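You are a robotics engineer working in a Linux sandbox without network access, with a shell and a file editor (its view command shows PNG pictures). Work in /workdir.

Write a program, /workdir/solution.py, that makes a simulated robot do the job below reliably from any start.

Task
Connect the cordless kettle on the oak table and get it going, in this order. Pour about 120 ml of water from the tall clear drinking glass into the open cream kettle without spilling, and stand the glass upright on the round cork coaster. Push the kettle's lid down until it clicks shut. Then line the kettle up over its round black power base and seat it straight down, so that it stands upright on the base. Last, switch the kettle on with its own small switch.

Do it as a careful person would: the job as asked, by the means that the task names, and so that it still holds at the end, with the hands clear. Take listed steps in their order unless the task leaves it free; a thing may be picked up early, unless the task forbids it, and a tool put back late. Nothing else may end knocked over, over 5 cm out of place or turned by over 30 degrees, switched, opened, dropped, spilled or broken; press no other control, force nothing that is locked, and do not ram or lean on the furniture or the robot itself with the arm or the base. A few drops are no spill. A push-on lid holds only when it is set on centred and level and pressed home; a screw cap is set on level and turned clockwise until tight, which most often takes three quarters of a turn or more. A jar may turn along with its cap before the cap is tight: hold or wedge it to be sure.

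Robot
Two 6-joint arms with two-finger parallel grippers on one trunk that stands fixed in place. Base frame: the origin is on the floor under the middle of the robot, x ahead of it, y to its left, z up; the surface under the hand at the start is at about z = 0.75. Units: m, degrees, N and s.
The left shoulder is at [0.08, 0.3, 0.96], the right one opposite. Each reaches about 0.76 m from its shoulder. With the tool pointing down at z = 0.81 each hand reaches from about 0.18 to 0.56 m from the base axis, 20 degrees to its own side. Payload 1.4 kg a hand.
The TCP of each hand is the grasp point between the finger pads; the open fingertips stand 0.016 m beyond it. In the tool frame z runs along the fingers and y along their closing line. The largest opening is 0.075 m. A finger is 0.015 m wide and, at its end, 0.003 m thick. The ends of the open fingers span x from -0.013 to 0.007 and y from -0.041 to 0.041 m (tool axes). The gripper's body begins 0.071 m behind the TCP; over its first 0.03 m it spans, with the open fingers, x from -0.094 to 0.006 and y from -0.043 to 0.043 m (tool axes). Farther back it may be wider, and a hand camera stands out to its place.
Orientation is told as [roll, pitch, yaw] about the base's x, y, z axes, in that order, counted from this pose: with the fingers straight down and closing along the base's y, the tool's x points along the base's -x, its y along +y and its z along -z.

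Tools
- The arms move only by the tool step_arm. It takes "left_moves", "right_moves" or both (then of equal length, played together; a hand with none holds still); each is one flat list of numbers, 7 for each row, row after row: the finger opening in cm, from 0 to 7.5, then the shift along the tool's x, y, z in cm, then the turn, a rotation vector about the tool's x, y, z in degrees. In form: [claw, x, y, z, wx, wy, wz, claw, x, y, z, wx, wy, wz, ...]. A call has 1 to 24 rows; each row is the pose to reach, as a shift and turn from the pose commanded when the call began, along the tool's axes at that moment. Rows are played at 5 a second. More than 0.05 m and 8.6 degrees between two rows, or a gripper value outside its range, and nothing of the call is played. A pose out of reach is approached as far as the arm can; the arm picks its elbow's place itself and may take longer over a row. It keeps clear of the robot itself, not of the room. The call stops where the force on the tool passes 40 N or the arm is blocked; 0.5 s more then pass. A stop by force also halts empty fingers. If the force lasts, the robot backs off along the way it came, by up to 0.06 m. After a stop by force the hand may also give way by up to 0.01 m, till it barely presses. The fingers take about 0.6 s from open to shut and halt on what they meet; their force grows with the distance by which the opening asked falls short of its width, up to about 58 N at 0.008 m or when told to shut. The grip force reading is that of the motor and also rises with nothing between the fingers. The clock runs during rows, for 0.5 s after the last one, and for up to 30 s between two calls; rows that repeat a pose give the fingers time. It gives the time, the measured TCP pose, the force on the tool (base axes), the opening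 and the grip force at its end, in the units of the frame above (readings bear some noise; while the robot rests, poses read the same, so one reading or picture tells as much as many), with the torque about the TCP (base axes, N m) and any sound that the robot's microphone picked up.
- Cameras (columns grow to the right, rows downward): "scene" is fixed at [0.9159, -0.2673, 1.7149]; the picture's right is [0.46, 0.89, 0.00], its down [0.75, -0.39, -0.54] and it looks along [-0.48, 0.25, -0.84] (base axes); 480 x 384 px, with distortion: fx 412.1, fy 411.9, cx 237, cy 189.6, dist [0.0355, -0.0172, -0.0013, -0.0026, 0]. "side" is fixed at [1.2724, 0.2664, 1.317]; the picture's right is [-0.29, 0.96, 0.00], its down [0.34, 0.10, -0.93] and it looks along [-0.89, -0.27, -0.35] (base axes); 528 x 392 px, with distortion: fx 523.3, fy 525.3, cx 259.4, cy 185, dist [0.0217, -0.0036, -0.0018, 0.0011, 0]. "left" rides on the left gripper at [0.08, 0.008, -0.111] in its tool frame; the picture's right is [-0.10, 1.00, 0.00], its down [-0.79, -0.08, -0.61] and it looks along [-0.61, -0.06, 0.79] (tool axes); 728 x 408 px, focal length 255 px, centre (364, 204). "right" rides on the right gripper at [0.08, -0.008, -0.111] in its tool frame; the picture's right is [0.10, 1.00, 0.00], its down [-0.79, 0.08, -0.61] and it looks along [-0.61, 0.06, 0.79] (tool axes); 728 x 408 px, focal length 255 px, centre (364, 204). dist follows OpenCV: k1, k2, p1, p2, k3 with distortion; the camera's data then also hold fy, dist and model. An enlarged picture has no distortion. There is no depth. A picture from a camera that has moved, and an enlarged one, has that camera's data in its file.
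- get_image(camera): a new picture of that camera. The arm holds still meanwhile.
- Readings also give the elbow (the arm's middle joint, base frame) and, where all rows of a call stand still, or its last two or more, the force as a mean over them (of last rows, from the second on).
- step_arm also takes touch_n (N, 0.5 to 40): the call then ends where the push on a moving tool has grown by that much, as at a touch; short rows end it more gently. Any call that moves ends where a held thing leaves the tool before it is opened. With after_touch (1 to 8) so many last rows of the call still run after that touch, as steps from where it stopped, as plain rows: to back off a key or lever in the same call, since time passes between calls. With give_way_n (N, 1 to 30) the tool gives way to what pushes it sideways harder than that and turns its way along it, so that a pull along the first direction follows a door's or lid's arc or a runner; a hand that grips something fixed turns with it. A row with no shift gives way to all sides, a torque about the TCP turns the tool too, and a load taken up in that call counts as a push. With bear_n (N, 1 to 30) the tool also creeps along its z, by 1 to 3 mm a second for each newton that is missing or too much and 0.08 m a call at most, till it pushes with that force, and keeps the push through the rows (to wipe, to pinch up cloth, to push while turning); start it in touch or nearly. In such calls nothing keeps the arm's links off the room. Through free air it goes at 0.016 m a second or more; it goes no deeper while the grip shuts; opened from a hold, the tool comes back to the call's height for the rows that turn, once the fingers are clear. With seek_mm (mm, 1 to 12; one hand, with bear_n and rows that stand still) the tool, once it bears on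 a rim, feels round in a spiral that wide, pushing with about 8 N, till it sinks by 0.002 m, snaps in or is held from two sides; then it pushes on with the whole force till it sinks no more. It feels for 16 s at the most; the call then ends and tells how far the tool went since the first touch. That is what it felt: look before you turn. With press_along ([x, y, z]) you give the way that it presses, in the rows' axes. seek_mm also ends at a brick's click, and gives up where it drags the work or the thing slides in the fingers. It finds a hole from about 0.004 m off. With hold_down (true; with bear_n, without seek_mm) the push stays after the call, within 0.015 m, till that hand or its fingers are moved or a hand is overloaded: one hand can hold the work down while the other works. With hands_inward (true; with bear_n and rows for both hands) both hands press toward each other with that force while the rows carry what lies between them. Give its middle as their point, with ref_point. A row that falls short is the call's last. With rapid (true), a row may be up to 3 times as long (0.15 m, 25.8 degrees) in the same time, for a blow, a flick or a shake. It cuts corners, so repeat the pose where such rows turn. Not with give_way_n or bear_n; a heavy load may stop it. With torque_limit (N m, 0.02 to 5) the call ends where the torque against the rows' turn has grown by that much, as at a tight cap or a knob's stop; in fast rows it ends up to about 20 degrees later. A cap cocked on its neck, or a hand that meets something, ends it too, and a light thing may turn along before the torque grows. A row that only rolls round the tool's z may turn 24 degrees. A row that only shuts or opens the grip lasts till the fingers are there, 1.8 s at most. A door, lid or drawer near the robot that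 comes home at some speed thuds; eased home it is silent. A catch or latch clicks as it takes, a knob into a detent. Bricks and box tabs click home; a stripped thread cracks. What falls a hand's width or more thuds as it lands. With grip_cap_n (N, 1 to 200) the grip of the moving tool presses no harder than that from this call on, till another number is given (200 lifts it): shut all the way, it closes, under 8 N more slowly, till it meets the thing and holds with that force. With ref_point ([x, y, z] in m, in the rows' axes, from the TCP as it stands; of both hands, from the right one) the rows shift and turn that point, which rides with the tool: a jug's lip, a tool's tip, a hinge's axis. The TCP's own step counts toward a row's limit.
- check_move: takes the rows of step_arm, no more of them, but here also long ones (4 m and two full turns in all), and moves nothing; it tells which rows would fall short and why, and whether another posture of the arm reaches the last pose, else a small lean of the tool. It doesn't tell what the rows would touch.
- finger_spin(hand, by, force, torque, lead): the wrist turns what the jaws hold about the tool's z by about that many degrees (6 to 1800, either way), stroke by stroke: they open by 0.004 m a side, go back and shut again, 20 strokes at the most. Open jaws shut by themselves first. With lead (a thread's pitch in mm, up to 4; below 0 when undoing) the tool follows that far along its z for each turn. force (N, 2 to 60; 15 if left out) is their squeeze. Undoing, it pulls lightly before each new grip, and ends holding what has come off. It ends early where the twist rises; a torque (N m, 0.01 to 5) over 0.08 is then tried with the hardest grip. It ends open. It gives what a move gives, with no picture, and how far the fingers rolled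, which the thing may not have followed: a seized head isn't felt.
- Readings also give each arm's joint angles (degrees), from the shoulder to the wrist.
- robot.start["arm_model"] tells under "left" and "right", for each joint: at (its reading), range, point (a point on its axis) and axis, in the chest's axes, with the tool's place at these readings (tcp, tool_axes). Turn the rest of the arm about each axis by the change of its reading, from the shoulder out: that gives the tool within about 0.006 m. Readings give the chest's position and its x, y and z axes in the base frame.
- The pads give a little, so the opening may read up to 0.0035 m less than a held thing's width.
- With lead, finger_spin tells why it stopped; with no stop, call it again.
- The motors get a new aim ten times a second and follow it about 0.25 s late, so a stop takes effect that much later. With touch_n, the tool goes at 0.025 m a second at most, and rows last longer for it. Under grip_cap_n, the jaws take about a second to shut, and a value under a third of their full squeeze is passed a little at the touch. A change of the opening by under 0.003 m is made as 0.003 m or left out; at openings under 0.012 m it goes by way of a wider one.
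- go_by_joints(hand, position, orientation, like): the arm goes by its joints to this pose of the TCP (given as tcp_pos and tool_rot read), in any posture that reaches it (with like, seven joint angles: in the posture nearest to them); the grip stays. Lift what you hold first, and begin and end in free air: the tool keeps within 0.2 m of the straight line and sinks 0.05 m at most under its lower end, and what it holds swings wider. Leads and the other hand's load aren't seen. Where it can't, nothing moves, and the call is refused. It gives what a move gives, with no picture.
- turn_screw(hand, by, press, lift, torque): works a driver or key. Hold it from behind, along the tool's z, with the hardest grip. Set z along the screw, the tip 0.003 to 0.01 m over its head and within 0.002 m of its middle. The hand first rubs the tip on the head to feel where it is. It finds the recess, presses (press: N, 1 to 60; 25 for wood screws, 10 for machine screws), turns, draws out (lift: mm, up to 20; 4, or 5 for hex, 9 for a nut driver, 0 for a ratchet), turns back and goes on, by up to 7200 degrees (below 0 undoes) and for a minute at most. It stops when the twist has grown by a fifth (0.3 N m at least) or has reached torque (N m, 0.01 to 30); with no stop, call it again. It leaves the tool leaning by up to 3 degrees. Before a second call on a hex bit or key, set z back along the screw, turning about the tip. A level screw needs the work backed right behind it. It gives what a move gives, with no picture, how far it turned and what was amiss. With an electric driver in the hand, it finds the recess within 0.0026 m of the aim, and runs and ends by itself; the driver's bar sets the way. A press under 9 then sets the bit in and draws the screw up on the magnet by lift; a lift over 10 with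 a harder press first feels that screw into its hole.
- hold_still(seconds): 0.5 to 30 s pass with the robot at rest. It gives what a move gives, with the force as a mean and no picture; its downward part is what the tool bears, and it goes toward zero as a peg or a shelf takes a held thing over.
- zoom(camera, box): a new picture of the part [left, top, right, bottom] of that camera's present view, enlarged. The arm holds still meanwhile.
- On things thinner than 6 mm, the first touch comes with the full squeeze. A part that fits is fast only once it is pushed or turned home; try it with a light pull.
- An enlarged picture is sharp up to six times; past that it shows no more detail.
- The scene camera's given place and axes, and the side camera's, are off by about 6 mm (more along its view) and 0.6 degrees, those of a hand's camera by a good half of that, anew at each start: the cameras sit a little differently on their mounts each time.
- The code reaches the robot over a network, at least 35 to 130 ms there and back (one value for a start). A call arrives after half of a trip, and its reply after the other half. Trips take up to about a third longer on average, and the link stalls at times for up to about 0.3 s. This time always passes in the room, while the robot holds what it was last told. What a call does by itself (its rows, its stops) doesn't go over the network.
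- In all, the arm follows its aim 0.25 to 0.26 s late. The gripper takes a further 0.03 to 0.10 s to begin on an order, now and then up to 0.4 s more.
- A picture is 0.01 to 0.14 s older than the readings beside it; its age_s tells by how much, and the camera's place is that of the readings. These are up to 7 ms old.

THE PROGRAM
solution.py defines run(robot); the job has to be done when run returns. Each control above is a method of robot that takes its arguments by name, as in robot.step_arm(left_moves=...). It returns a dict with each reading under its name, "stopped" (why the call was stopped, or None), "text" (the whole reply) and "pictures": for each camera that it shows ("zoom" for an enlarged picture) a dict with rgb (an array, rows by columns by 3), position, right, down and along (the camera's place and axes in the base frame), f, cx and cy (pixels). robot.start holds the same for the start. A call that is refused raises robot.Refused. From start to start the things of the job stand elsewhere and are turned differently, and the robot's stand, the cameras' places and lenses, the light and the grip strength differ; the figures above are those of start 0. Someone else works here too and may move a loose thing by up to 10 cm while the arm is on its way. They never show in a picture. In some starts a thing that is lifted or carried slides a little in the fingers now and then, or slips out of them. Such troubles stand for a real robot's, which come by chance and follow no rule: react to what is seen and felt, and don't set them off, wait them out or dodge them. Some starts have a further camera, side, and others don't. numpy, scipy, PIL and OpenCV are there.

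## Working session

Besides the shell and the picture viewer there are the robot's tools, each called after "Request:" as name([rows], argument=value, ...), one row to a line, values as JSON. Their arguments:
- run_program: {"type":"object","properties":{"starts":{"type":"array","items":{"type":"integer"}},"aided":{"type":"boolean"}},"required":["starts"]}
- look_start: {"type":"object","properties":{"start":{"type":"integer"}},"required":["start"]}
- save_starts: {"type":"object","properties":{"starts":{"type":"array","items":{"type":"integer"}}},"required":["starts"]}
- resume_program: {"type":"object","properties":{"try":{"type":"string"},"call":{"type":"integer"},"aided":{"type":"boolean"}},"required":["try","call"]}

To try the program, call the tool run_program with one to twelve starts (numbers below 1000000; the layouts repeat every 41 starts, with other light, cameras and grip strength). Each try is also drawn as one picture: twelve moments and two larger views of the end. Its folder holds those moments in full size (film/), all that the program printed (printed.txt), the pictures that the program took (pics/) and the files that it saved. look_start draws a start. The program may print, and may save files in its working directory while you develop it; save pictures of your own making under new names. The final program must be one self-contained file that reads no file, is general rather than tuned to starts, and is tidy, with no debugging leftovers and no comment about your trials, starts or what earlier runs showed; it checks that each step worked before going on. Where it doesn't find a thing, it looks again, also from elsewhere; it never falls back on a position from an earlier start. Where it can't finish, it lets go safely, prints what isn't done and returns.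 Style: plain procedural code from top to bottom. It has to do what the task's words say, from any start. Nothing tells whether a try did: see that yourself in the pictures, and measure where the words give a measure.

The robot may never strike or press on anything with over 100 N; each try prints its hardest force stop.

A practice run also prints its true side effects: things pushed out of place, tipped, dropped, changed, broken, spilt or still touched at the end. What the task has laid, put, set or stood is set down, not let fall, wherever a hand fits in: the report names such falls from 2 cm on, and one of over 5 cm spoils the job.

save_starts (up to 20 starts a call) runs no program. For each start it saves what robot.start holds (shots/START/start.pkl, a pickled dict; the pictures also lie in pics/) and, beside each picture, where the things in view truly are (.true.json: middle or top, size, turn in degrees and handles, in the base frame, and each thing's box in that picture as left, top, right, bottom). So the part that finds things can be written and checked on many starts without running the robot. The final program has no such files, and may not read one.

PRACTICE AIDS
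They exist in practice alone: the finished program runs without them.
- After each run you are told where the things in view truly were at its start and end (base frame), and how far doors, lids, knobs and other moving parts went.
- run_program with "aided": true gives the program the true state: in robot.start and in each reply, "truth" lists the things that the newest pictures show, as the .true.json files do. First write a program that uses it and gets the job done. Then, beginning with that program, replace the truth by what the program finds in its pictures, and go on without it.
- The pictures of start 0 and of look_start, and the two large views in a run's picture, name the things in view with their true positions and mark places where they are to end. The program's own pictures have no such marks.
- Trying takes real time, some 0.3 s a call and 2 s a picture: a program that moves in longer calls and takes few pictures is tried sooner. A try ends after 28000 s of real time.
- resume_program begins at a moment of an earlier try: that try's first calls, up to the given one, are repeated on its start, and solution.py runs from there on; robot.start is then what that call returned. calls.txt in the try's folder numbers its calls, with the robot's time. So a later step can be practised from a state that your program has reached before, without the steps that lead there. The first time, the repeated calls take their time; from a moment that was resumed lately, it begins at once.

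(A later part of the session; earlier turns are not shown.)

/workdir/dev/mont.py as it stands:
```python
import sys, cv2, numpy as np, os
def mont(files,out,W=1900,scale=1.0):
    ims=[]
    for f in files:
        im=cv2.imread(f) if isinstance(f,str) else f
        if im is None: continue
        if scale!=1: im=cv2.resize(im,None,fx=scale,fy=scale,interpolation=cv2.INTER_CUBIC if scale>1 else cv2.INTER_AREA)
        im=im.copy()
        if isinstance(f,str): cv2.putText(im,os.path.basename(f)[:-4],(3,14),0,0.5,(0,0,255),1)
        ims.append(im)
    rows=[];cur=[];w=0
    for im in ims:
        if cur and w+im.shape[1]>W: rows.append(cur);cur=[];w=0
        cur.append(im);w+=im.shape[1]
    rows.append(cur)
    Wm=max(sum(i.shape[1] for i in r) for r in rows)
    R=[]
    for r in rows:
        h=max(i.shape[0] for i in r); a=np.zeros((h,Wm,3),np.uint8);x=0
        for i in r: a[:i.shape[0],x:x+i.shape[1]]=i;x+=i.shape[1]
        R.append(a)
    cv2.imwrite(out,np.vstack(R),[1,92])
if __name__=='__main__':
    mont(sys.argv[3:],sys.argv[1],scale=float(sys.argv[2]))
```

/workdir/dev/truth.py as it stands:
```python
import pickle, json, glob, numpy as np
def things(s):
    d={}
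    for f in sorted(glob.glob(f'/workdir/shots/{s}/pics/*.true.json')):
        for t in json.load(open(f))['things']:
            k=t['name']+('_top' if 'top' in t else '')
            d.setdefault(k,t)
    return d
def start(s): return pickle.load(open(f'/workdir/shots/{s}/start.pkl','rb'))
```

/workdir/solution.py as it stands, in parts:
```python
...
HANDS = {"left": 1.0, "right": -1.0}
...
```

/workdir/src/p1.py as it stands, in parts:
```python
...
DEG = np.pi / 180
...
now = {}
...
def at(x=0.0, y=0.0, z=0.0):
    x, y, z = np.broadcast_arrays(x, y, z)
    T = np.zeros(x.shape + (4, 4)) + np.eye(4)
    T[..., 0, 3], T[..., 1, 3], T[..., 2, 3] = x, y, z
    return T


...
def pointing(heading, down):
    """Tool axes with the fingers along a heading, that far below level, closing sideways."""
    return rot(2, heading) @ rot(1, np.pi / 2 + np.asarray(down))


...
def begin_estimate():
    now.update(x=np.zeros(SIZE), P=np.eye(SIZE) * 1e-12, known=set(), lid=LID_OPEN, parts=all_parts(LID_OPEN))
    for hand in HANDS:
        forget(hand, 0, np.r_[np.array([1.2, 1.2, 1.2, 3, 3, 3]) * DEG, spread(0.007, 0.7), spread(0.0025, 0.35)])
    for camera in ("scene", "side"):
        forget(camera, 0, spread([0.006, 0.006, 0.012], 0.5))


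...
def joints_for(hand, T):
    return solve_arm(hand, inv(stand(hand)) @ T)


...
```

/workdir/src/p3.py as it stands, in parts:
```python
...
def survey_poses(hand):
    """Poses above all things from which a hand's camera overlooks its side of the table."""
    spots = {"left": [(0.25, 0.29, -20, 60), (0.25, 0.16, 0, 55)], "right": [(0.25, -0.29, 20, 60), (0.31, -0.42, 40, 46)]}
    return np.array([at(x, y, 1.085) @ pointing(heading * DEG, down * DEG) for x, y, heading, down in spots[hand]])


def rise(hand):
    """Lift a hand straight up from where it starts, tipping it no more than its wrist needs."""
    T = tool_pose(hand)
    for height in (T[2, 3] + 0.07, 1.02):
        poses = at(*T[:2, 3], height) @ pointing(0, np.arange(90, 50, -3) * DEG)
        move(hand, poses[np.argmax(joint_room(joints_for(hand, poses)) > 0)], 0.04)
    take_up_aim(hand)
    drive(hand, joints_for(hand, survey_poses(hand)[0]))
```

View /workdir/v/a.jpg

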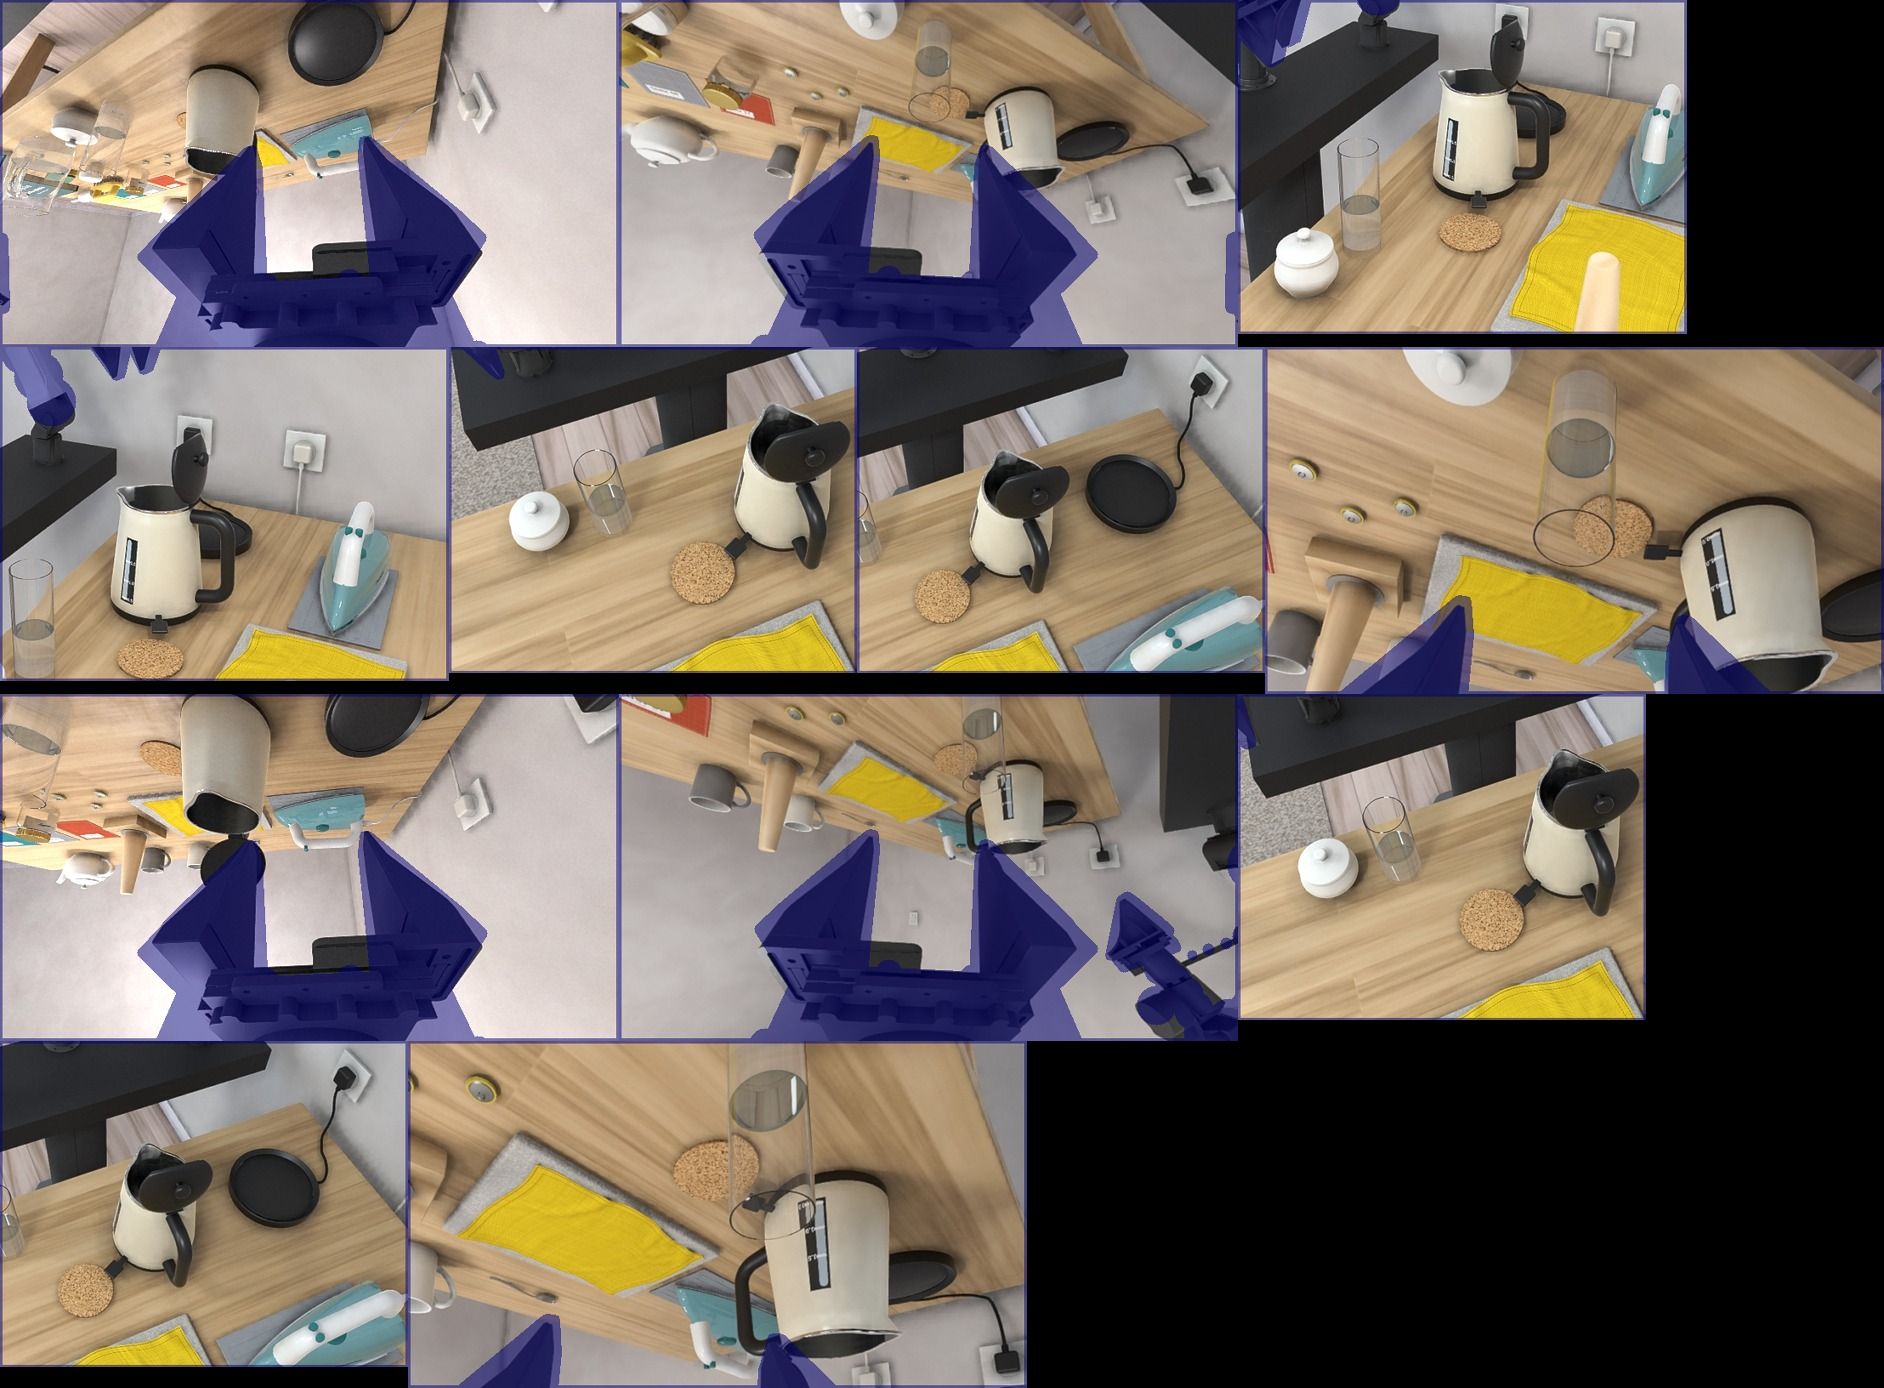

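```bash
cd /workdir/dev; python3 -c "
from lib import *
now['reply']=start(0); begin_estimate()
for p in [(0.25,-0.42,1.06,30,50),(0.25,-0.45,1.06,35,48),(0.22,-0.45,1.06,35,52),(0.22,-0.42,1.07,30,55),(0.24,-0.14,1.08,-15,55)]:
    print(p,joints_for('right',at(*p[:3])@pointing(p[3]*DEG,p[4]*DEG))/DEG)
"
```

```text
(0.25, -0.42, 1.06, 30, 50) [-51.017 -15.198 101.783  85.952  39.413 -78.341]
(0.25, -0.45, 1.06, 35, 48) [-57.197  -6.349  95.221  93.105  41.962 -92.955]
(0.22, -0.45, 1.06, 35, 52) [-61.007  -8.744  96.118  97.301  37.755 -97.607]
(0.22, -0.42, 1.07, 30, 55) [-54.001 -16.544  98.818  93.541  34.781 -82.69 ]
(0.24, -0.14, 1.08, -15, 55) [ 54.997 -12.369  93.819  85.079 -32.614  66.04 ]
```

```bash
cd /workdir; python3 - <<'E'
p='/workdir/src/p3.py'; s=open(p).read()
a=s.index("    spots = {"); b=s.index("def rise")
s=s[:a]+'''    spots = {"left": [(0.25, 0.29, 1.085, -20, 60), (0.22, 0.17, 1.09, -10, 56)],
             "right": [(0.25, -0.29, 1.085, 20, 60), (0.25, -0.41, 1.06, 26, 50)]}
    return np.array([at(x, y, z) @ pointing(heading * DEG, down * DEG) for x, y, z, heading, down in spots[hand]])


'''+s[b:]
open(p,'w').write(s)
E
cd dev; python3 -c "
from lib import *
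now['reply']=start(0); begin_estimate()
for h in HANDS: print(joints_for(h,survey_poses(h))/DEG)"; cd ..; cat src/p[123].py dev/s1.py dev/harness.py > solution.py
```

```text
[[  2.079 -28.586 102.734  77.705 -10.833  19.355]
 [-49.011 -26.141 101.179  77.302  20.61  -33.886]]
[[ -2.079 -28.586 102.734  77.705  10.833 -19.355]
 [-48.812 -19.183 104.736  82.049  38.341 -70.487]]
```

Request:
run_program(starts=[1,4,5,9,12,15,17,19,20,22,32,38], aided=true)

```text
start 1: the program ran to its end; ended at 16 s after 22 calls; force stops 0; side effects: none; picture: runs/016_start1/film.png
truly, at the start (base frame, m): tall glass middle [0.3, -0.296, 0.838], turned -166.0 degrees; kettle middle [0.437, -0.112, 0.848], turned 0.0 degrees; coaster middle [0.484, -0.305, 0.753], turned -172.0 degrees; kettle lid middle [0.459, -0.112, 1.006], turned to 81.8 degrees (shut 0.0, open 82.0); kettle base top [0.428, 0.279, 0.767], turned 98.0 degrees; kettle switch middle [0.461, -0.209, 0.772], turned to 0.0 degrees (shut 0.0, open 14.0); kettle base middle [0.428, 0.279, 0.761], turned 98.0 degrees; sugar bowl lid middle [0.33, -0.41, 0.826], turned 90.0 degrees; sugar bowl middle [0.33, -0.41, 0.782], turned 90.0 degrees; kettle plug middle [0.32, 0.458, 0.89], turned 0.0 degrees; kettle base cord middle [0.311, 0.416, 0.775]; iron plug middle [0.57, 0.458, 0.89], turned 0.0 degrees; upholstery button middle [0.575, -0.44, 0.758], turned 90.0 degrees; upholstery button middle [0.62, -0.5, 0.758], turned 90.0 degrees; upholstery button middle [0.57, -0.55, 0.758], turned 90.0 degrees; armrest cover middle [0.72, -0.216, 0.765], its own corners [[0.844, -0.373, 0.765], [0.843, -0.079, 0.765], [0.616, -0.069, 0.769], [0.616, -0.361, 0.766]], 100% lying open
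truly, at the end (base frame, m): tall glass middle [0.3, -0.296, 0.838], turned -166.0 degrees; kettle middle [0.437, -0.112, 0.848], turned 0.0 degrees; coaster middle [0.484, -0.305, 0.753], turned -172.0 degrees; kettle lid middle [0.459, -0.112, 1.006], turned to 81.8 degrees (shut 0.0, open 82.0); kettle base top [0.428, 0.279, 0.767], turned 98.0 degrees; kettle switch middle [0.461, -0.209, 0.772], turned to 0.0 degrees (shut 0.0, open 14.0); sugar bowl lid middle [0.33, -0.41, 0.826], turned 90.0 degrees; sugar bowl middle [0.33, -0.41, 0.782], turned 90.0 degrees; kettle plug middle [0.32, 0.458, 0.89], turned 0.0 degrees; water jug middle [0.35, -0.65, 0.855], turned 120.0 degrees; kettle base middle [0.428, 0.279, 0.761], turned 98.0 degrees; kettle base cord middle [0.311, 0.416, 0.775]; upholstery button middle [0.575, -0.44, 0.758], turned 90.0 degrees
truly, parts that move: kettle lid turns from 0 (shut) to 82 (open) degrees: 81.8 at the start, 81.8 to 81.8 on the way, 81.8 at the end; kettle switch turns from 0 (shut) to 14 (open) degrees: 0 at the start, 0 to 0 on the way, 0 at the end
0 [array([-1.4,  0.4,  1. ]), array([ 0. , -0.8, -0.1])]
1 [array([-1.8,  0.9, -0.9]), array([0.1, 0.8, 1.3])]
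calls 22 sim 15.4 real 19 cpu 1

start 4: the program ran to its end; ended at 16 s after 22 calls; force stops 0; side effects: none; picture: runs/016_start4/film.png
truly, at the start (base frame, m): tall glass middle [0.568, -0.156, 0.838], turned 10.0 degrees; kettle middle [0.526, -0.002, 0.848], turned 10.0 degrees; coaster middle [0.668, -0.271, 0.753], turned 95.0 degrees; kettle lid middle [0.547, 0.003, 1.006], turned to 81.8 degrees (shut 0.0, open 82.0); kettle base top [0.491, 0.348, 0.767], turned 58.0 degrees; kettle switch middle [0.566, -0.093, 0.772], turned to 0.0 degrees (shut 0.0, open 14.0); sugar bowl lid middle [0.48, -0.36, 0.826], turned 90.0 degrees; sugar bowl middle [0.48, -0.36, 0.782], turned 90.0 degrees; kettle base middle [0.491, 0.348, 0.761], turned 58.0 degrees; kettle plug middle [0.47, 0.508, 0.89], turned 0.0 degrees; kettle base cord middle [0.448, 0.48, 0.776]; water jug middle [0.5, -0.6, 0.855], turned 120.0 degrees; upholstery button middle [0.725, -0.39, 0.758], turned 90.0 degrees; iron plug middle [0.72, 0.508, 0.89], turned 0.0 degrees; upholstery button middle [0.72, -0.5, 0.758], turned 90.0 degrees; upholstery button middle [0.77, -0.45, 0.758], turned 90.0 degrees
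truly, at the end (base frame, m): tall glass middle [0.568, -0.156, 0.838], turned 10.0 degrees; kettle middle [0.526, -0.002, 0.848], turned 10.0 degrees; coaster middle [0.668, -0.271, 0.753], turned 95.0 degrees; kettle lid middle [0.547, 0.003, 1.006], turned to 81.8 degrees (shut 0.0, open 82.0); kettle base top [0.491, 0.348, 0.767], turned 58.0 degrees; kettle switch middle [0.566, -0.093, 0.772], turned to 0.0 degrees (shut 0.0, open 14.0); sugar bowl lid middle [0.48, -0.36, 0.826], turned 90.0 degrees; sugar bowl middle [0.48, -0.36, 0.782], turned 90.0 degrees; water jug middle [0.5, -0.6, 0.855], turned 120.0 degrees
truly, parts that move: kettle lid turns from 0 (shut) to 82 (open) degrees: 81.8 at the start, 81.8 to 81.8 on the way, 81.8 at the end; kettle switch turns from 0 (shut) to 14 (open) degrees: 0 at the start, 0 to 0 on the way, 0 at the end
0 [array([0.2, 0.4, 0.5]), array([-0.5, -1. , -0.5])]
1 [array([-1.4,  0.2, -1. ]), array([ 0.7, -1.5,  1.8])]
calls 22 sim 15.2 real 21 cpu 1

start 5: the program ran to its end; ended at 17 s after 22 calls; force stops 0; side effects: none; picture: runs/016_start5/film.png
truly, at the start (base frame, m): tall glass middle [0.491, -0.224, 0.838], turned -97.0 degrees; kettle middle [0.557, -0.059, 0.848], turned 7.0 degrees; coaster middle [0.616, -0.227, 0.753], turned 16.0 degrees; kettle lid middle [0.579, -0.056, 1.006], turned to 81.8 degrees (shut 0.0, open 82.0); kettle base top [0.602, 0.279, 0.767], turned 102.0 degrees; kettle switch middle [0.593, -0.152, 0.772], turned to 0.0 degrees (shut 0.0, open 14.0); kettle base cord middle [0.497, 0.417, 0.775]; kettle plug middle [0.52, 0.458, 0.89], turned 0.0 degrees; kettle base middle [0.602, 0.279, 0.761], turned 102.0 degrees; sugar bowl lid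 middle [0.53, -0.41, 0.826], turned 90.0 degrees; sugar bowl middle [0.53, -0.41, 0.782], turned 90.0 degrees; iron plug middle [0.77, 0.458, 0.89], turned 0.0 degrees; water jug middle [0.55, -0.65, 0.855], turned 120.0 degrees
truly, at the end (base frame, m): tall glass middle [0.491, -0.224, 0.838], turned -97.0 degrees; kettle middle [0.557, -0.059, 0.848], turned 7.0 degrees; coaster middle [0.616, -0.227, 0.753], turned 16.0 degrees; kettle lid middle [0.579, -0.056, 1.006], turned to 81.8 degrees (shut 0.0, open 82.0); kettle base top [0.602, 0.279, 0.767], turned 102.0 degrees; kettle switch middle [0.593, -0.152, 0.772], turned to 0.0 degrees (shut 0.0, open 14.0); sugar bowl lid middle [0.53, -0.41, 0.826], turned 90.0 degrees; sugar bowl middle [0.53, -0.41, 0.782], turned 90.0 degrees
truly, parts that move: kettle lid turns from 0 (shut) to 82 (open) degrees: 81.8 at the start, 81.8 to 81.8 on the way, 81.8 at the end; kettle switch turns from 0 (shut) to 14 (open) degrees: 0 at the start, 0 to 0 on the way, 0 at the end
0 [array([-1. ,  0.5,  0.4]), array([ 0. , -1.5,  1. ])]
1 [array([-0.8,  0.4, -2. ]), array([ 0.8, -2. ,  1.8])]
calls 22 sim 16.2 real 21 cpu 1

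start 9: the program ran to its end; ended at 17 s after 22 calls; force stops 0; side effects: none; picture: runs/016_start9/film.png
truly, at the start (base frame, m): tall glass middle [0.392, -0.2, 0.838], turned -8.0 degrees; kettle middle [0.515, -0.046, 0.848], turned -3.0 degrees; coaster middle [0.59, -0.291, 0.753], turned -134.0 degrees; kettle lid middle [0.537, -0.047, 1.006], turned to 81.8 degrees (shut 0.0, open 82.0); kettle base top [0.512, 0.257, 0.767], turned 33.0 degrees; kettle switch middle [0.535, -0.144, 0.772], turned to 0.0 degrees (shut 0.0, open 14.0); sugar bowl lid middle [0.43, -0.41, 0.826], turned 90.0 degrees; kettle plug middle [0.42, 0.458, 0.89], turned 0.0 degrees; sugar bowl middle [0.43, -0.41, 0.782], turned 90.0 degrees; kettle base middle [0.512, 0.257, 0.761], turned 33.0 degrees; kettle base cord middle [0.486, 0.418, 0.774]; iron plug middle [0.67, 0.458, 0.89], turned 0.0 degrees; upholstery button middle [0.675, -0.44, 0.758], turned 90.0 degrees; water jug middle [0.45, -0.65, 0.855], turned 120.0 degrees; upholstery button middle [0.67, -0.55, 0.758], turned 90.0 degrees; upholstery button middle [0.72, -0.5, 0.758], turned 90.0 degrees
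truly, at the end (base frame, m): tall glass middle [0.392, -0.2, 0.838], turned -8.0 degrees; kettle middle [0.515, -0.046, 0.848], turned -3.0 degrees; coaster middle [0.59, -0.291, 0.753], turned -134.0 degrees; kettle lid middle [0.537, -0.047, 1.006], turned to 81.8 degrees (shut 0.0, open 82.0); kettle base top [0.512, 0.257, 0.767], turned 33.0 degrees; kettle switch middle [0.535, -0.144, 0.772], turned to 0.0 degrees (shut 0.0, open 14.0); sugar bowl lid middle [0.43, -0.41, 0.826], turned 90.0 degrees; sugar bowl middle [0.43, -0.41, 0.782], turned 90.0 degrees; water jug middle [0.45, -0.65, 0.855], turned 120.0 degrees; kettle plug middle [0.42, 0.458, 0.89], turned 0.0 degrees
truly, parts that move: kettle lid turns from 0 (shut) to 82 (open) degrees: 81.8 at the start, 81.8 to 81.8 on the way, 81.8 at the end; kettle switch turns from 0 (shut) to 14 (open) degrees: 0 at the start, 0 to 0 on the way, 0 at the end
0 [array([1.9, 0.5, 0.6]), array([ 0. , -0.6,  0.2])]
1 [array([-0.7, -1.2, -1.6]), array([ 0.6, -0.9,  1.7])]
calls 22 sim 16.1 real 24 cpu 1

start 12: the program ran to its end; ended at 17 s after 22 calls; force stops 0; side effects: none; picture: runs/016_start12/film.png
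truly, at the start (base frame, m): tall glass middle [0.391, -0.31, 0.838], turned -79.0 degrees; kettle middle [0.459, -0.045, 0.848], turned 60.0 degrees; coaster middle [0.554, -0.331, 0.753], turned -178.0 degrees; kettle lid middle [0.469, -0.026, 1.006], turned to 81.8 degrees (shut 0.0, open 82.0); kettle base top [0.538, 0.299, 0.767], turned -146.0 degrees; kettle switch middle [0.554, -0.072, 0.772], turned to 0.0 degrees (shut 0.0, open 14.0); kettle base cord middle [0.442, 0.33, 0.789]; kettle plug middle [0.42, 0.458, 0.89], turned 0.0 degrees; kettle base middle [0.538, 0.299, 0.761], turned -146.0 degrees; water jug middle [0.45, -0.65, 0.855], turned 120.0 degrees; sugar bowl lid middle [0.43, -0.41, 0.826], turned 90.0 degrees; sugar bowl middle [0.43, -0.41, 0.782], turned 90.0 degrees; iron plug middle [0.67, 0.458, 0.89], turned 0.0 degrees; spray bottle middle [0.42, -0.86, 0.885], turned 70.0 degrees; upholstery button middle [0.67, -0.55, 0.758], turned 90.0 degrees; upholstery button middle [0.675, -0.44, 0.758], turned 90.0 degrees
truly, at the end (base frame, m): tall glass middle [0.391, -0.31, 0.838], turned -79.0 degrees; kettle middle [0.459, -0.045, 0.848], turned 60.0 degrees; coaster middle [0.554, -0.331, 0.753], turned -178.0 degrees; kettle lid middle [0.469, -0.026, 1.006], turned to 81.8 degrees (shut 0.0, open 82.0); kettle base top [0.538, 0.299, 0.767], turned -146.0 degrees; kettle switch middle [0.554, -0.072, 0.772], turned to 0.0 degrees (shut 0.0, open 14.0); sugar bowl lid middle [0.43, -0.41, 0.826], turned 90.0 degrees; sugar bowl middle [0.43, -0.41, 0.782], turned 90.0 degrees; water jug middle [0.45, -0.65, 0.855], turned 120.0 degrees; kettle plug middle [0.42, 0.458, 0.89], turned 0.0 degrees; kettle base cord middle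 [0.442, 0.33, 0.789]
truly, parts that move: kettle lid turns from 0 (shut) to 82 (open) degrees: 81.8 at the start, 81.8 to 81.8 on the way, 81.8 at the end; kettle switch turns from 0 (shut) to 14 (open) degrees: 0 at the start, 0 to 0 on the way, 0 at the end
0 [array([ 0.7,  0.5, -1.1]), array([ 1.2,  1. , -0.9])]
1 [array([-0.3,  1.5,  2.1]), array([0.4, 0. , 1.6])]
calls 22 sim 16.1 real 22 cpu 1

start 15: the program ran to its end; ended at 17 s after 22 calls; force stops 0; side effects: none; picture: runs/016_start15/film.png
truly, at the start (base frame, m): tall glass middle [0.422, -0.278, 0.838], turned 69.0 degrees; kettle middle [0.494, -0.008, 0.848], turned -159.0 degrees; coaster middle [0.611, -0.333, 0.753], turned -83.0 degrees; kettle lid middle [0.474, -0.017, 1.006], turned to 81.8 degrees (shut 0.0, open 82.0); kettle base top [0.458, 0.318, 0.767], turned -162.0 degrees; kettle switch middle [0.437, 0.073, 0.772], turned to 0.0 degrees (shut 0.0, open 14.0); kettle base cord middle [0.382, 0.352, 0.786]; kettle base middle [0.458, 0.318, 0.761], turned -162.0 degrees; kettle plug middle [0.42, 0.458, 0.89], turned 0.0 degrees; sugar bowl lid middle [0.43, -0.41, 0.826], turned 90.0 degrees; sugar bowl middle [0.43, -0.41, 0.782], turned 90.0 degrees; water jug middle [0.45, -0.65, 0.855], turned 120.0 degrees; iron plug middle [0.67, 0.458, 0.89], turned 0.0 degrees; spray bottle middle [0.42, -0.86, 0.885], turned 70.0 degrees; upholstery button middle [0.675, -0.44, 0.758], turned 90.0 degrees; upholstery button middle [0.67, -0.55, 0.758], turned 90.0 degrees
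truly, at the end (base frame, m): tall glass middle [0.422, -0.278, 0.838], turned 69.0 degrees; kettle middle [0.494, -0.008, 0.848], turned -159.0 degrees; coaster middle [0.611, -0.333, 0.753], turned -83.0 degrees; kettle lid middle [0.474, -0.017, 1.006], turned to 81.8 degrees (shut 0.0, open 82.0); kettle base top [0.458, 0.318, 0.767], turned -162.0 degrees; kettle switch middle [0.437, 0.073, 0.772], turned to 0.0 degrees (shut 0.0, open 14.0); sugar bowl lid middle [0.43, -0.41, 0.826], turned 90.0 degrees; sugar bowl middle [0.43, -0.41, 0.782], turned 90.0 degrees; kettle base cord middle [0.382, 0.352, 0.786]; kettle plug middle [0.42, 0.458, 0.89], turned 0.0 degrees; water jug middle [0.45, -0.65, 0.855], turned 120.0 degrees; kettle base middle [0.458, 0.318, 0.761], turned -162.0 degrees
truly, parts that move: kettle lid turns from 0 (shut) to 82 (open) degrees: 81.8 at the start, 81.8 to 81.8 on the way, 81.8 at the end; kettle switch turns from 0 (shut) to 14 (open) degrees: 0 at the start, 0 to 0 on the way, 0 at the end
0 [array([-1.6,  1.7, -0.6]), array([-1.3, -1.3,  0. ])]
1 [array([-0.6,  2. , -1.7]), array([-0.1, -0.1,  1.9])]
calls 22 sim 16.6 real 20 cpu 1

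start 17: the program ran to its end; ended at 17 s after 22 calls; force stops 0; side effects: none; picture: runs/016_start17/film.png
truly, at the start (base frame, m): tall glass middle [0.378, -0.253, 0.838], turned -25.0 degrees; kettle middle [0.476, -0.035, 0.848], turned -160.0 degrees; coaster middle [0.519, -0.244, 0.753], turned 26.0 degrees; kettle lid middle [0.456, -0.043, 1.006], turned to 81.8 degrees (shut 0.0, open 82.0); kettle base top [0.39, 0.251, 0.767], turned 60.0 degrees; kettle switch middle [0.421, 0.048, 0.772], turned to 0.0 degrees (shut 0.0, open 14.0); kettle base middle [0.39, 0.251, 0.761], turned 60.0 degrees; sugar bowl lid middle [0.38, -0.36, 0.826], turned 90.0 degrees; sugar bowl middle [0.38, -0.36, 0.782], turned 90.0 degrees; kettle base cord middle [0.367, 0.45, 0.773]; upholstery button middle [0.625, -0.39, 0.758], turned 90.0 degrees; upholstery button middle [0.67, -0.45, 0.758], turned 90.0 degrees; upholstery button middle [0.62, -0.5, 0.758], turned 90.0 degrees; iron plug middle [0.62, 0.508, 0.89], turned 0.0 degrees; armrest cover middle [0.77, -0.166, 0.765], its own corners [[0.894, -0.323, 0.765], [0.893, -0.029, 0.765], [0.666, -0.019, 0.769], [0.666, -0.311, 0.766]], 100% lying open; water jug middle [0.4, -0.6, 0.855], turned 120.0 degrees
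truly, at the end (base frame, m): tall glass middle [0.378, -0.253, 0.838], turned -25.0 degrees; kettle middle [0.476, -0.035, 0.848], turned -160.0 degrees; coaster middle [0.519, -0.244, 0.753], turned 26.0 degrees; kettle lid middle [0.456, -0.043, 1.006], turned to 81.8 degrees (shut 0.0, open 82.0); kettle base top [0.39, 0.251, 0.767], turned 60.0 degrees; kettle switch middle [0.421, 0.048, 0.772], turned to 0.0 degrees (shut 0.0, open 14.0); sugar bowl lid middle [0.38, -0.36, 0.826], turned 90.0 degrees; sugar bowl middle [0.38, -0.36, 0.782], turned 90.0 degrees; water jug middle [0.4, -0.6, 0.855], turned 120.0 degrees; kettle base middle [0.39, 0.251, 0.761], turned 60.0 degrees; kettle plug middle [0.37, 0.508, 0.89], turned 0.0 degrees; kettle base cord middle [0.367, 0.45, 0.773]
truly, parts that move: kettle lid turns from 0 (shut) to 82 (open) degrees: 81.8 at the start, 81.8 to 81.8 on the way, 81.8 at the end; kettle switch turns from 0 (shut) to 14 (open) degrees: 0 at the start, 0 to 0 on the way, 0 at the end
0 [array([ 0.6, -1.2, -0.3]), array([0.2, 0.2, 1.2])]
1 [array([-1.5,  0.2, -1.5]), array([0. , 0.2, 3.5])]
calls 22 sim 16.2 real 20 cpu 1

start 19: the program ran to its end; ended at 17 s after 22 calls; force stops 0; side effects: none; picture: runs/016_start19/film.png
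truly, at the start (base frame, m): tall glass middle [0.328, -0.257, 0.838], turned 20.0 degrees; kettle middle [0.495, -0.008, 0.848], turned 35.0 degrees; coaster middle [0.533, -0.216, 0.753], turned -84.0 degrees; kettle lid middle [0.512, 0.005, 1.006], turned to 81.8 degrees (shut 0.0, open 82.0); kettle base top [0.398, 0.327, 0.767], turned -166.0 degrees; kettle switch middle [0.569, -0.074, 0.772], turned to 0.0 degrees (shut 0.0, open 14.0); sugar bowl lid middle [0.38, -0.36, 0.826], turned 90.0 degrees; sugar bowl middle [0.38, -0.36, 0.782], turned 90.0 degrees; kettle base middle [0.398, 0.327, 0.761], turned -166.0 degrees; kettle base cord middle [0.333, 0.385, 0.791]; kettle plug middle [0.37, 0.508, 0.89], turned 0.0 degrees; upholstery button middle [0.625, -0.39, 0.758], turned 90.0 degrees; iron plug middle [0.62, 0.508, 0.89], turned 0.0 degrees; water jug middle [0.4, -0.6, 0.855], turned 120.0 degrees; upholstery button middle [0.62, -0.5, 0.758], turned 90.0 degrees; upholstery button middle [0.67, -0.45, 0.758], turned 90.0 degrees
truly, at the end (base frame, m): tall glass middle [0.328, -0.257, 0.838], turned 20.0 degrees; kettle middle [0.495, -0.008, 0.848], turned 35.0 degrees; coaster middle [0.533, -0.216, 0.753], turned -84.0 degrees; kettle lid middle [0.512, 0.005, 1.006], turned to 81.8 degrees (shut 0.0, open 82.0); kettle base top [0.398, 0.327, 0.767], turned -166.0 degrees; kettle switch middle [0.569, -0.074, 0.772], turned to 0.0 degrees (shut 0.0, open 14.0); sugar bowl lid middle [0.38, -0.36, 0.826], turned 90.0 degrees; sugar bowl middle [0.38, -0.36, 0.782], turned 90.0 degrees; water jug middle [0.4, -0.6, 0.855], turned 120.0 degrees; kettle base cord middle [0.333, 0.385, 0.791]; kettle base middle [0.398, 0.327, 0.761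], turned -166.0 degrees; kettle plug middle [0.37, 0.508, 0.89], turned 0.0 degrees
truly, parts that move: kettle lid turns from 0 (shut) to 82 (open) degrees: 81.8 at the start, 81.8 to 81.8 on the way, 81.8 at the end; kettle switch turns from 0 (shut) to 14 (open) degrees: 0 at the start, 0 to 0 on the way, 0 at the end
0 [array([-0.6,  0.4,  1. ]), array([ 0.7, -0.9,  0.7])]
1 [array([-2.5,  0.5, -2.8]), array([-0.5, -2.2, -0.1])]
calls 22 sim 16.4 real 21 cpu 1

start 20: the program ran to its end; ended at 16 s after 22 calls; force stops 0; side effects: none; picture: runs/016_start20/film.png
truly, at the start (base frame, m): tall glass middle [0.479, -0.311, 0.838], turned -97.0 degrees; kettle middle [0.52, -0.075, 0.848], turned -82.0 degrees; coaster middle [0.71, -0.348, 0.753], turned 79.0 degrees; kettle lid middle [0.523, -0.097, 1.006], turned to 81.8 degrees (shut 0.0, open 82.0); kettle base top [0.531, 0.311, 0.767], turned -105.0 degrees; kettle switch middle [0.427, -0.113, 0.772], turned to 0.0 degrees (shut 0.0, open 14.0); kettle base cord middle [0.53, 0.334, 0.793]; kettle base middle [0.531, 0.311, 0.761], turned -105.0 degrees; kettle plug middle [0.52, 0.458, 0.89], turned 0.0 degrees; water jug middle [0.55, -0.65, 0.855], turned 120.0 degrees; sugar bowl lid middle [0.53, -0.41, 0.826], turned 90.0 degrees; sugar bowl middle [0.53, -0.41, 0.782], turned 90.0 degrees; spray bottle middle [0.52, -0.86, 0.885], turned 70.0 degrees; iron plug middle [0.77, 0.458, 0.89], turned 0.0 degrees
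truly, at the end (base frame, m): tall glass middle [0.479, -0.311, 0.838], turned -97.0 degrees; kettle middle [0.52, -0.075, 0.848], turned -82.0 degrees; coaster middle [0.71, -0.348, 0.753], turned 79.0 degrees; kettle lid middle [0.523, -0.097, 1.006], turned to 81.8 degrees (shut 0.0, open 82.0); kettle base top [0.531, 0.311, 0.767], turned -105.0 degrees; kettle switch middle [0.427, -0.113, 0.772], turned to 0.0 degrees (shut 0.0, open 14.0); sugar bowl lid middle [0.53, -0.41, 0.826], turned 90.0 degrees; sugar bowl middle [0.53, -0.41, 0.782], turned 90.0 degrees
truly, parts that move: kettle lid turns from 0 (shut) to 82 (open) degrees: 81.8 at the start, 81.8 to 81.8 on the way, 81.8 at the end; kettle switch turns from 0 (shut) to 14 (open) degrees: 0 at the start, 0 to 0 on the way, 0 at the end
0 [array([-1.2,  0. ,  0.4]), array([-0.1, -1. ,  1. ])]
1 [array([-0.8,  1.3, -1.9]), array([ 0. , -0.2,  1.9])]
calls 22 sim 15.9 real 23 cpu 1

start 22: the program ran to its end; ended at 17 s after 22 calls; force stops 0; side effects: none; picture: runs/016_start22/film.png
truly, at the start (base frame, m): tall glass middle [0.371, -0.224, 0.838], turned -23.0 degrees; kettle middle [0.479, -0.011, 0.848], turned 81.0 degrees; coaster middle [0.506, -0.332, 0.753], turned 87.0 degrees; kettle lid middle [0.482, 0.011, 1.006], turned to 81.8 degrees (shut 0.0, open 82.0); kettle base top [0.424, 0.23, 0.767], turned -7.0 degrees; kettle switch middle [0.578, -0.002, 0.772], turned to 0.0 degrees (shut 0.0, open 14.0); kettle base cord middle [0.444, 0.383, 0.798]; sugar bowl lid middle [0.38, -0.36, 0.826], turned 90.0 degrees; kettle base middle [0.424, 0.23, 0.761], turned -7.0 degrees; sugar bowl middle [0.38, -0.36, 0.782], turned 90.0 degrees; upholstery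 button middle [0.625, -0.39, 0.758], turned 90.0 degrees; kettle plug middle [0.37, 0.508, 0.89], turned 0.0 degrees; upholstery button middle [0.67, -0.45, 0.758], turned 90.0 degrees; upholstery button middle [0.62, -0.5, 0.758], turned 90.0 degrees; iron plug middle [0.62, 0.508, 0.89], turned 0.0 degrees; armrest cover middle [0.77, -0.166, 0.765], its own corners [[0.894, -0.323, 0.765], [0.893, -0.029, 0.765], [0.666, -0.019, 0.769], [0.666, -0.311, 0.766]], 100% lying open
truly, at the end (base frame, m): tall glass middle [0.371, -0.224, 0.838], turned -23.0 degrees; kettle middle [0.479, -0.011, 0.848], turned 81.0 degrees; coaster middle [0.506, -0.332, 0.753], turned 87.0 degrees; kettle lid middle [0.482, 0.011, 1.006], turned to 81.8 degrees (shut 0.0, open 82.0); kettle base top [0.424, 0.23, 0.767], turned -7.0 degrees; kettle switch middle [0.578, -0.002, 0.772], turned to 0.0 degrees (shut 0.0, open 14.0); sugar bowl lid middle [0.38, -0.36, 0.826], turned 90.0 degrees; sugar bowl middle [0.38, -0.36, 0.782], turned 90.0 degrees; water jug middle [0.4, -0.6, 0.855], turned 120.0 degrees; kettle base middle [0.424, 0.23, 0.761], turned -7.0 degrees; kettle plug middle [0.37, 0.508, 0.89], turned 0.0 degrees; kettle base cord middle [0.444, 0.383, 0.798]
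truly, parts that move: kettle lid turns from 0 (shut) to 82 (open) degrees: 81.8 at the start, 81.8 to 81.8 on the way, 81.8 at the end; kettle switch turns from 0 (shut) to 14 (open) degrees: 0 at the start, 0 to 0 on the way, 0 at the end
0 [array([0.3, 0.4, 0. ]), array([-0.5,  0.1,  0.6])]
1 [array([-1.5,  1.9, -2.6]), array([ 0. , -0.3,  1.6])]
calls 22 sim 16.5 real 24 cpu 1

start 32: the program ran to its end; ended at 18 s after 22 calls; force stops 0; side effects: none; picture: runs/016_start32/film.png
truly, at the start (base frame, m): tall glass middle [0.464, -0.302, 0.838], turned 75.0 degrees; kettle middle [0.433, -0.109, 0.848], turned 5.0 degrees; coaster middle [0.598, -0.345, 0.753], turned 21.0 degrees; kettle lid middle [0.455, -0.107, 1.006], turned to 81.8 degrees (shut 0.0, open 82.0); kettle base top [0.516, 0.254, 0.767], turned 162.0 degrees; kettle switch middle [0.466, -0.203, 0.772], turned to 0.0 degrees (shut 0.0, open 14.0); kettle base cord middle [0.403, 0.354, 0.779]; kettle plug middle [0.42, 0.458, 0.89], turned 0.0 degrees; kettle base middle [0.516, 0.254, 0.761], turned 162.0 degrees; water jug middle [0.45, -0.65, 0.855], turned 120.0 degrees; sugar bowl lid middle [0.43, -0.41, 0.826], turned 90.0 degrees; sugar bowl middle [0.43, -0.41, 0.782], turned 90.0 degrees; iron plug middle [0.67, 0.458, 0.89], turned 0.0 degrees; spray bottle middle [0.42, -0.86, 0.885], turned 70.0 degrees; spray bottle trigger middle [0.407, -0.894, 0.975], turned to -0.0 degrees (shut 0.0, open 20.0); dial middle [0.6, -0.73, 0.798], turned to 0.0 degrees (shut 0.0, open 355.0)
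truly, at the end (base frame, m): tall glass middle [0.464, -0.302, 0.838], turned 75.0 degrees; kettle middle [0.433, -0.109, 0.848], turned 5.0 degrees; coaster middle [0.598, -0.345, 0.753], turned 21.0 degrees; kettle lid middle [0.455, -0.107, 1.006], turned to 81.8 degrees (shut 0.0, open 82.0); kettle base top [0.516, 0.254, 0.767], turned 162.0 degrees; kettle switch middle [0.466, -0.203, 0.772], turned to 0.0 degrees (shut 0.0, open 14.0); sugar bowl lid middle [0.43, -0.41, 0.826], turned 90.0 degrees; sugar bowl middle [0.43, -0.41, 0.782], turned 90.0 degrees; water jug middle [0.45, -0.65, 0.855], turned 120.0 degrees; kettle plug middle [0.42, 0.458, 0.89], turned 0.0 degrees; kettle base cord middle [0.403, 0.354, 0.779]
truly, parts that move: kettle lid turns from 0 (shut) to 82 (open) degrees: 81.8 at the start, 81.8 to 81.8 on the way, 81.8 at the end; kettle switch turns from 0 (shut) to 14 (open) degrees: 0 at the start, 0 to 0 on the way, 0 at the end; spray bottle trigger turns from 0 (shut) to 20 (open) degrees: -0 at the start, -0 to -0 on the way, -0 at the end; dial turns from 0 (shut) to 355 (open) degrees: 0 at the start, 0 to 0 on the way, 0 at the end
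0 [array([-0.7,  0.9,  0.8]), array([ 1.2, -0.7, -0.8])]
1 [array([-1. ,  0.3, -2.1]), array([ 0.4, -1.7,  1.8])]
calls 22 sim 17.1 real 22 cpu 1

start 38: the program ran to its end; ended at 16 s after 22 calls; force stops 0; side effects: none; picture: runs/016_start38/film.png
truly, at the start (base frame, m): tall glass middle [0.39, -0.12, 0.838], turned -10.0 degrees; kettle middle [0.567, 0.051, 0.848], turned -90.0 degrees; coaster middle [0.596, -0.152, 0.753], turned -170.0 degrees; kettle lid middle [0.568, 0.029, 1.006], turned to 81.8 degrees (shut 0.0, open 82.0); kettle base top [0.431, 0.411, 0.767], turned -33.0 degrees; kettle switch middle [0.471, 0.026, 0.772], turned to 0.0 degrees (shut 0.0, open 14.0); sugar bowl lid middle [0.43, -0.31, 0.826], turned 90.0 degrees; sugar bowl middle [0.43, -0.31, 0.782], turned 90.0 degrees; kettle base middle [0.431, 0.411, 0.761], turned -33.0 degrees; kettle base cord middle [0.487, 0.49, 0.779]; kettle plug middle [0.42, 0.558, 0.89], turned 0.0 degrees; water jug middle [0.45, -0.55, 0.855], turned 120.0 degrees; upholstery button middle [0.675, -0.34, 0.758], turned 90.0 degrees; upholstery button middle [0.67, -0.45, 0.758], turned 90.0 degrees; upholstery button middle [0.72, -0.4, 0.758], turned 90.0 degrees; iron plug middle [0.67, 0.558, 0.89], turned 0.0 degrees
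truly, at the end (base frame, m): tall glass middle [0.39, -0.12, 0.838], turned -10.0 degrees; kettle middle [0.567, 0.051, 0.848], turned -90.0 degrees; coaster middle [0.596, -0.152, 0.753], turned -170.0 degrees; kettle lid middle [0.568, 0.029, 1.006], turned to 81.8 degrees (shut 0.0, open 82.0); kettle base top [0.431, 0.411, 0.767], turned -33.0 degrees; kettle switch middle [0.471, 0.026, 0.772], turned to 0.0 degrees (shut 0.0, open 14.0); sugar bowl lid middle [0.43, -0.31, 0.826], turned 90.0 degrees; water jug middle [0.45, -0.55, 0.855], turned 120.0 degrees; sugar bowl middle [0.43, -0.31, 0.782], turned 90.0 degrees; spray bottle middle [0.42, -0.76, 0.885], turned 70.0 degrees
truly, parts that move: kettle lid turns from 0 (shut) to 82 (open) degrees: 81.8 at the start, 81.8 to 81.8 on the way, 81.8 at the end; kettle switch turns from 0 (shut) to 14 (open) degrees: 0 at the start, 0 to 0 on the way, 0 at the end; dial turns from 0 (shut) to 355 (open) degrees: 0 at the start, 0 to 0 on the way, 0 at the end; spray bottle trigger turns from 0 (shut) to 20 (open) degrees: -0 at the start, -0 to -0 on the way, -0 at the end
0 [array([ 0. ,  0.4, -0.6]), array([ 0.3, -0.6,  0.8])]
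1 [array([-1.9,  1.5, -3. ]), array([ 0.5, -1.7,  1.2])]
calls 22 sim 15.8 real 23 cpu 1
```

```bash
ls /workdir/runs
```

```text
003_start0
004_start0
005_start0
006_start0
007_start0
008_start0
009_start0
010_start0
011_start0
012_start0
013_start0
014_start0
015_start7
016_start1
016_start12
016_start15
016_start17
016_start19
016_start20
016_start22
016_start32
016_start38
016_start4
016_start5
016_start9
```

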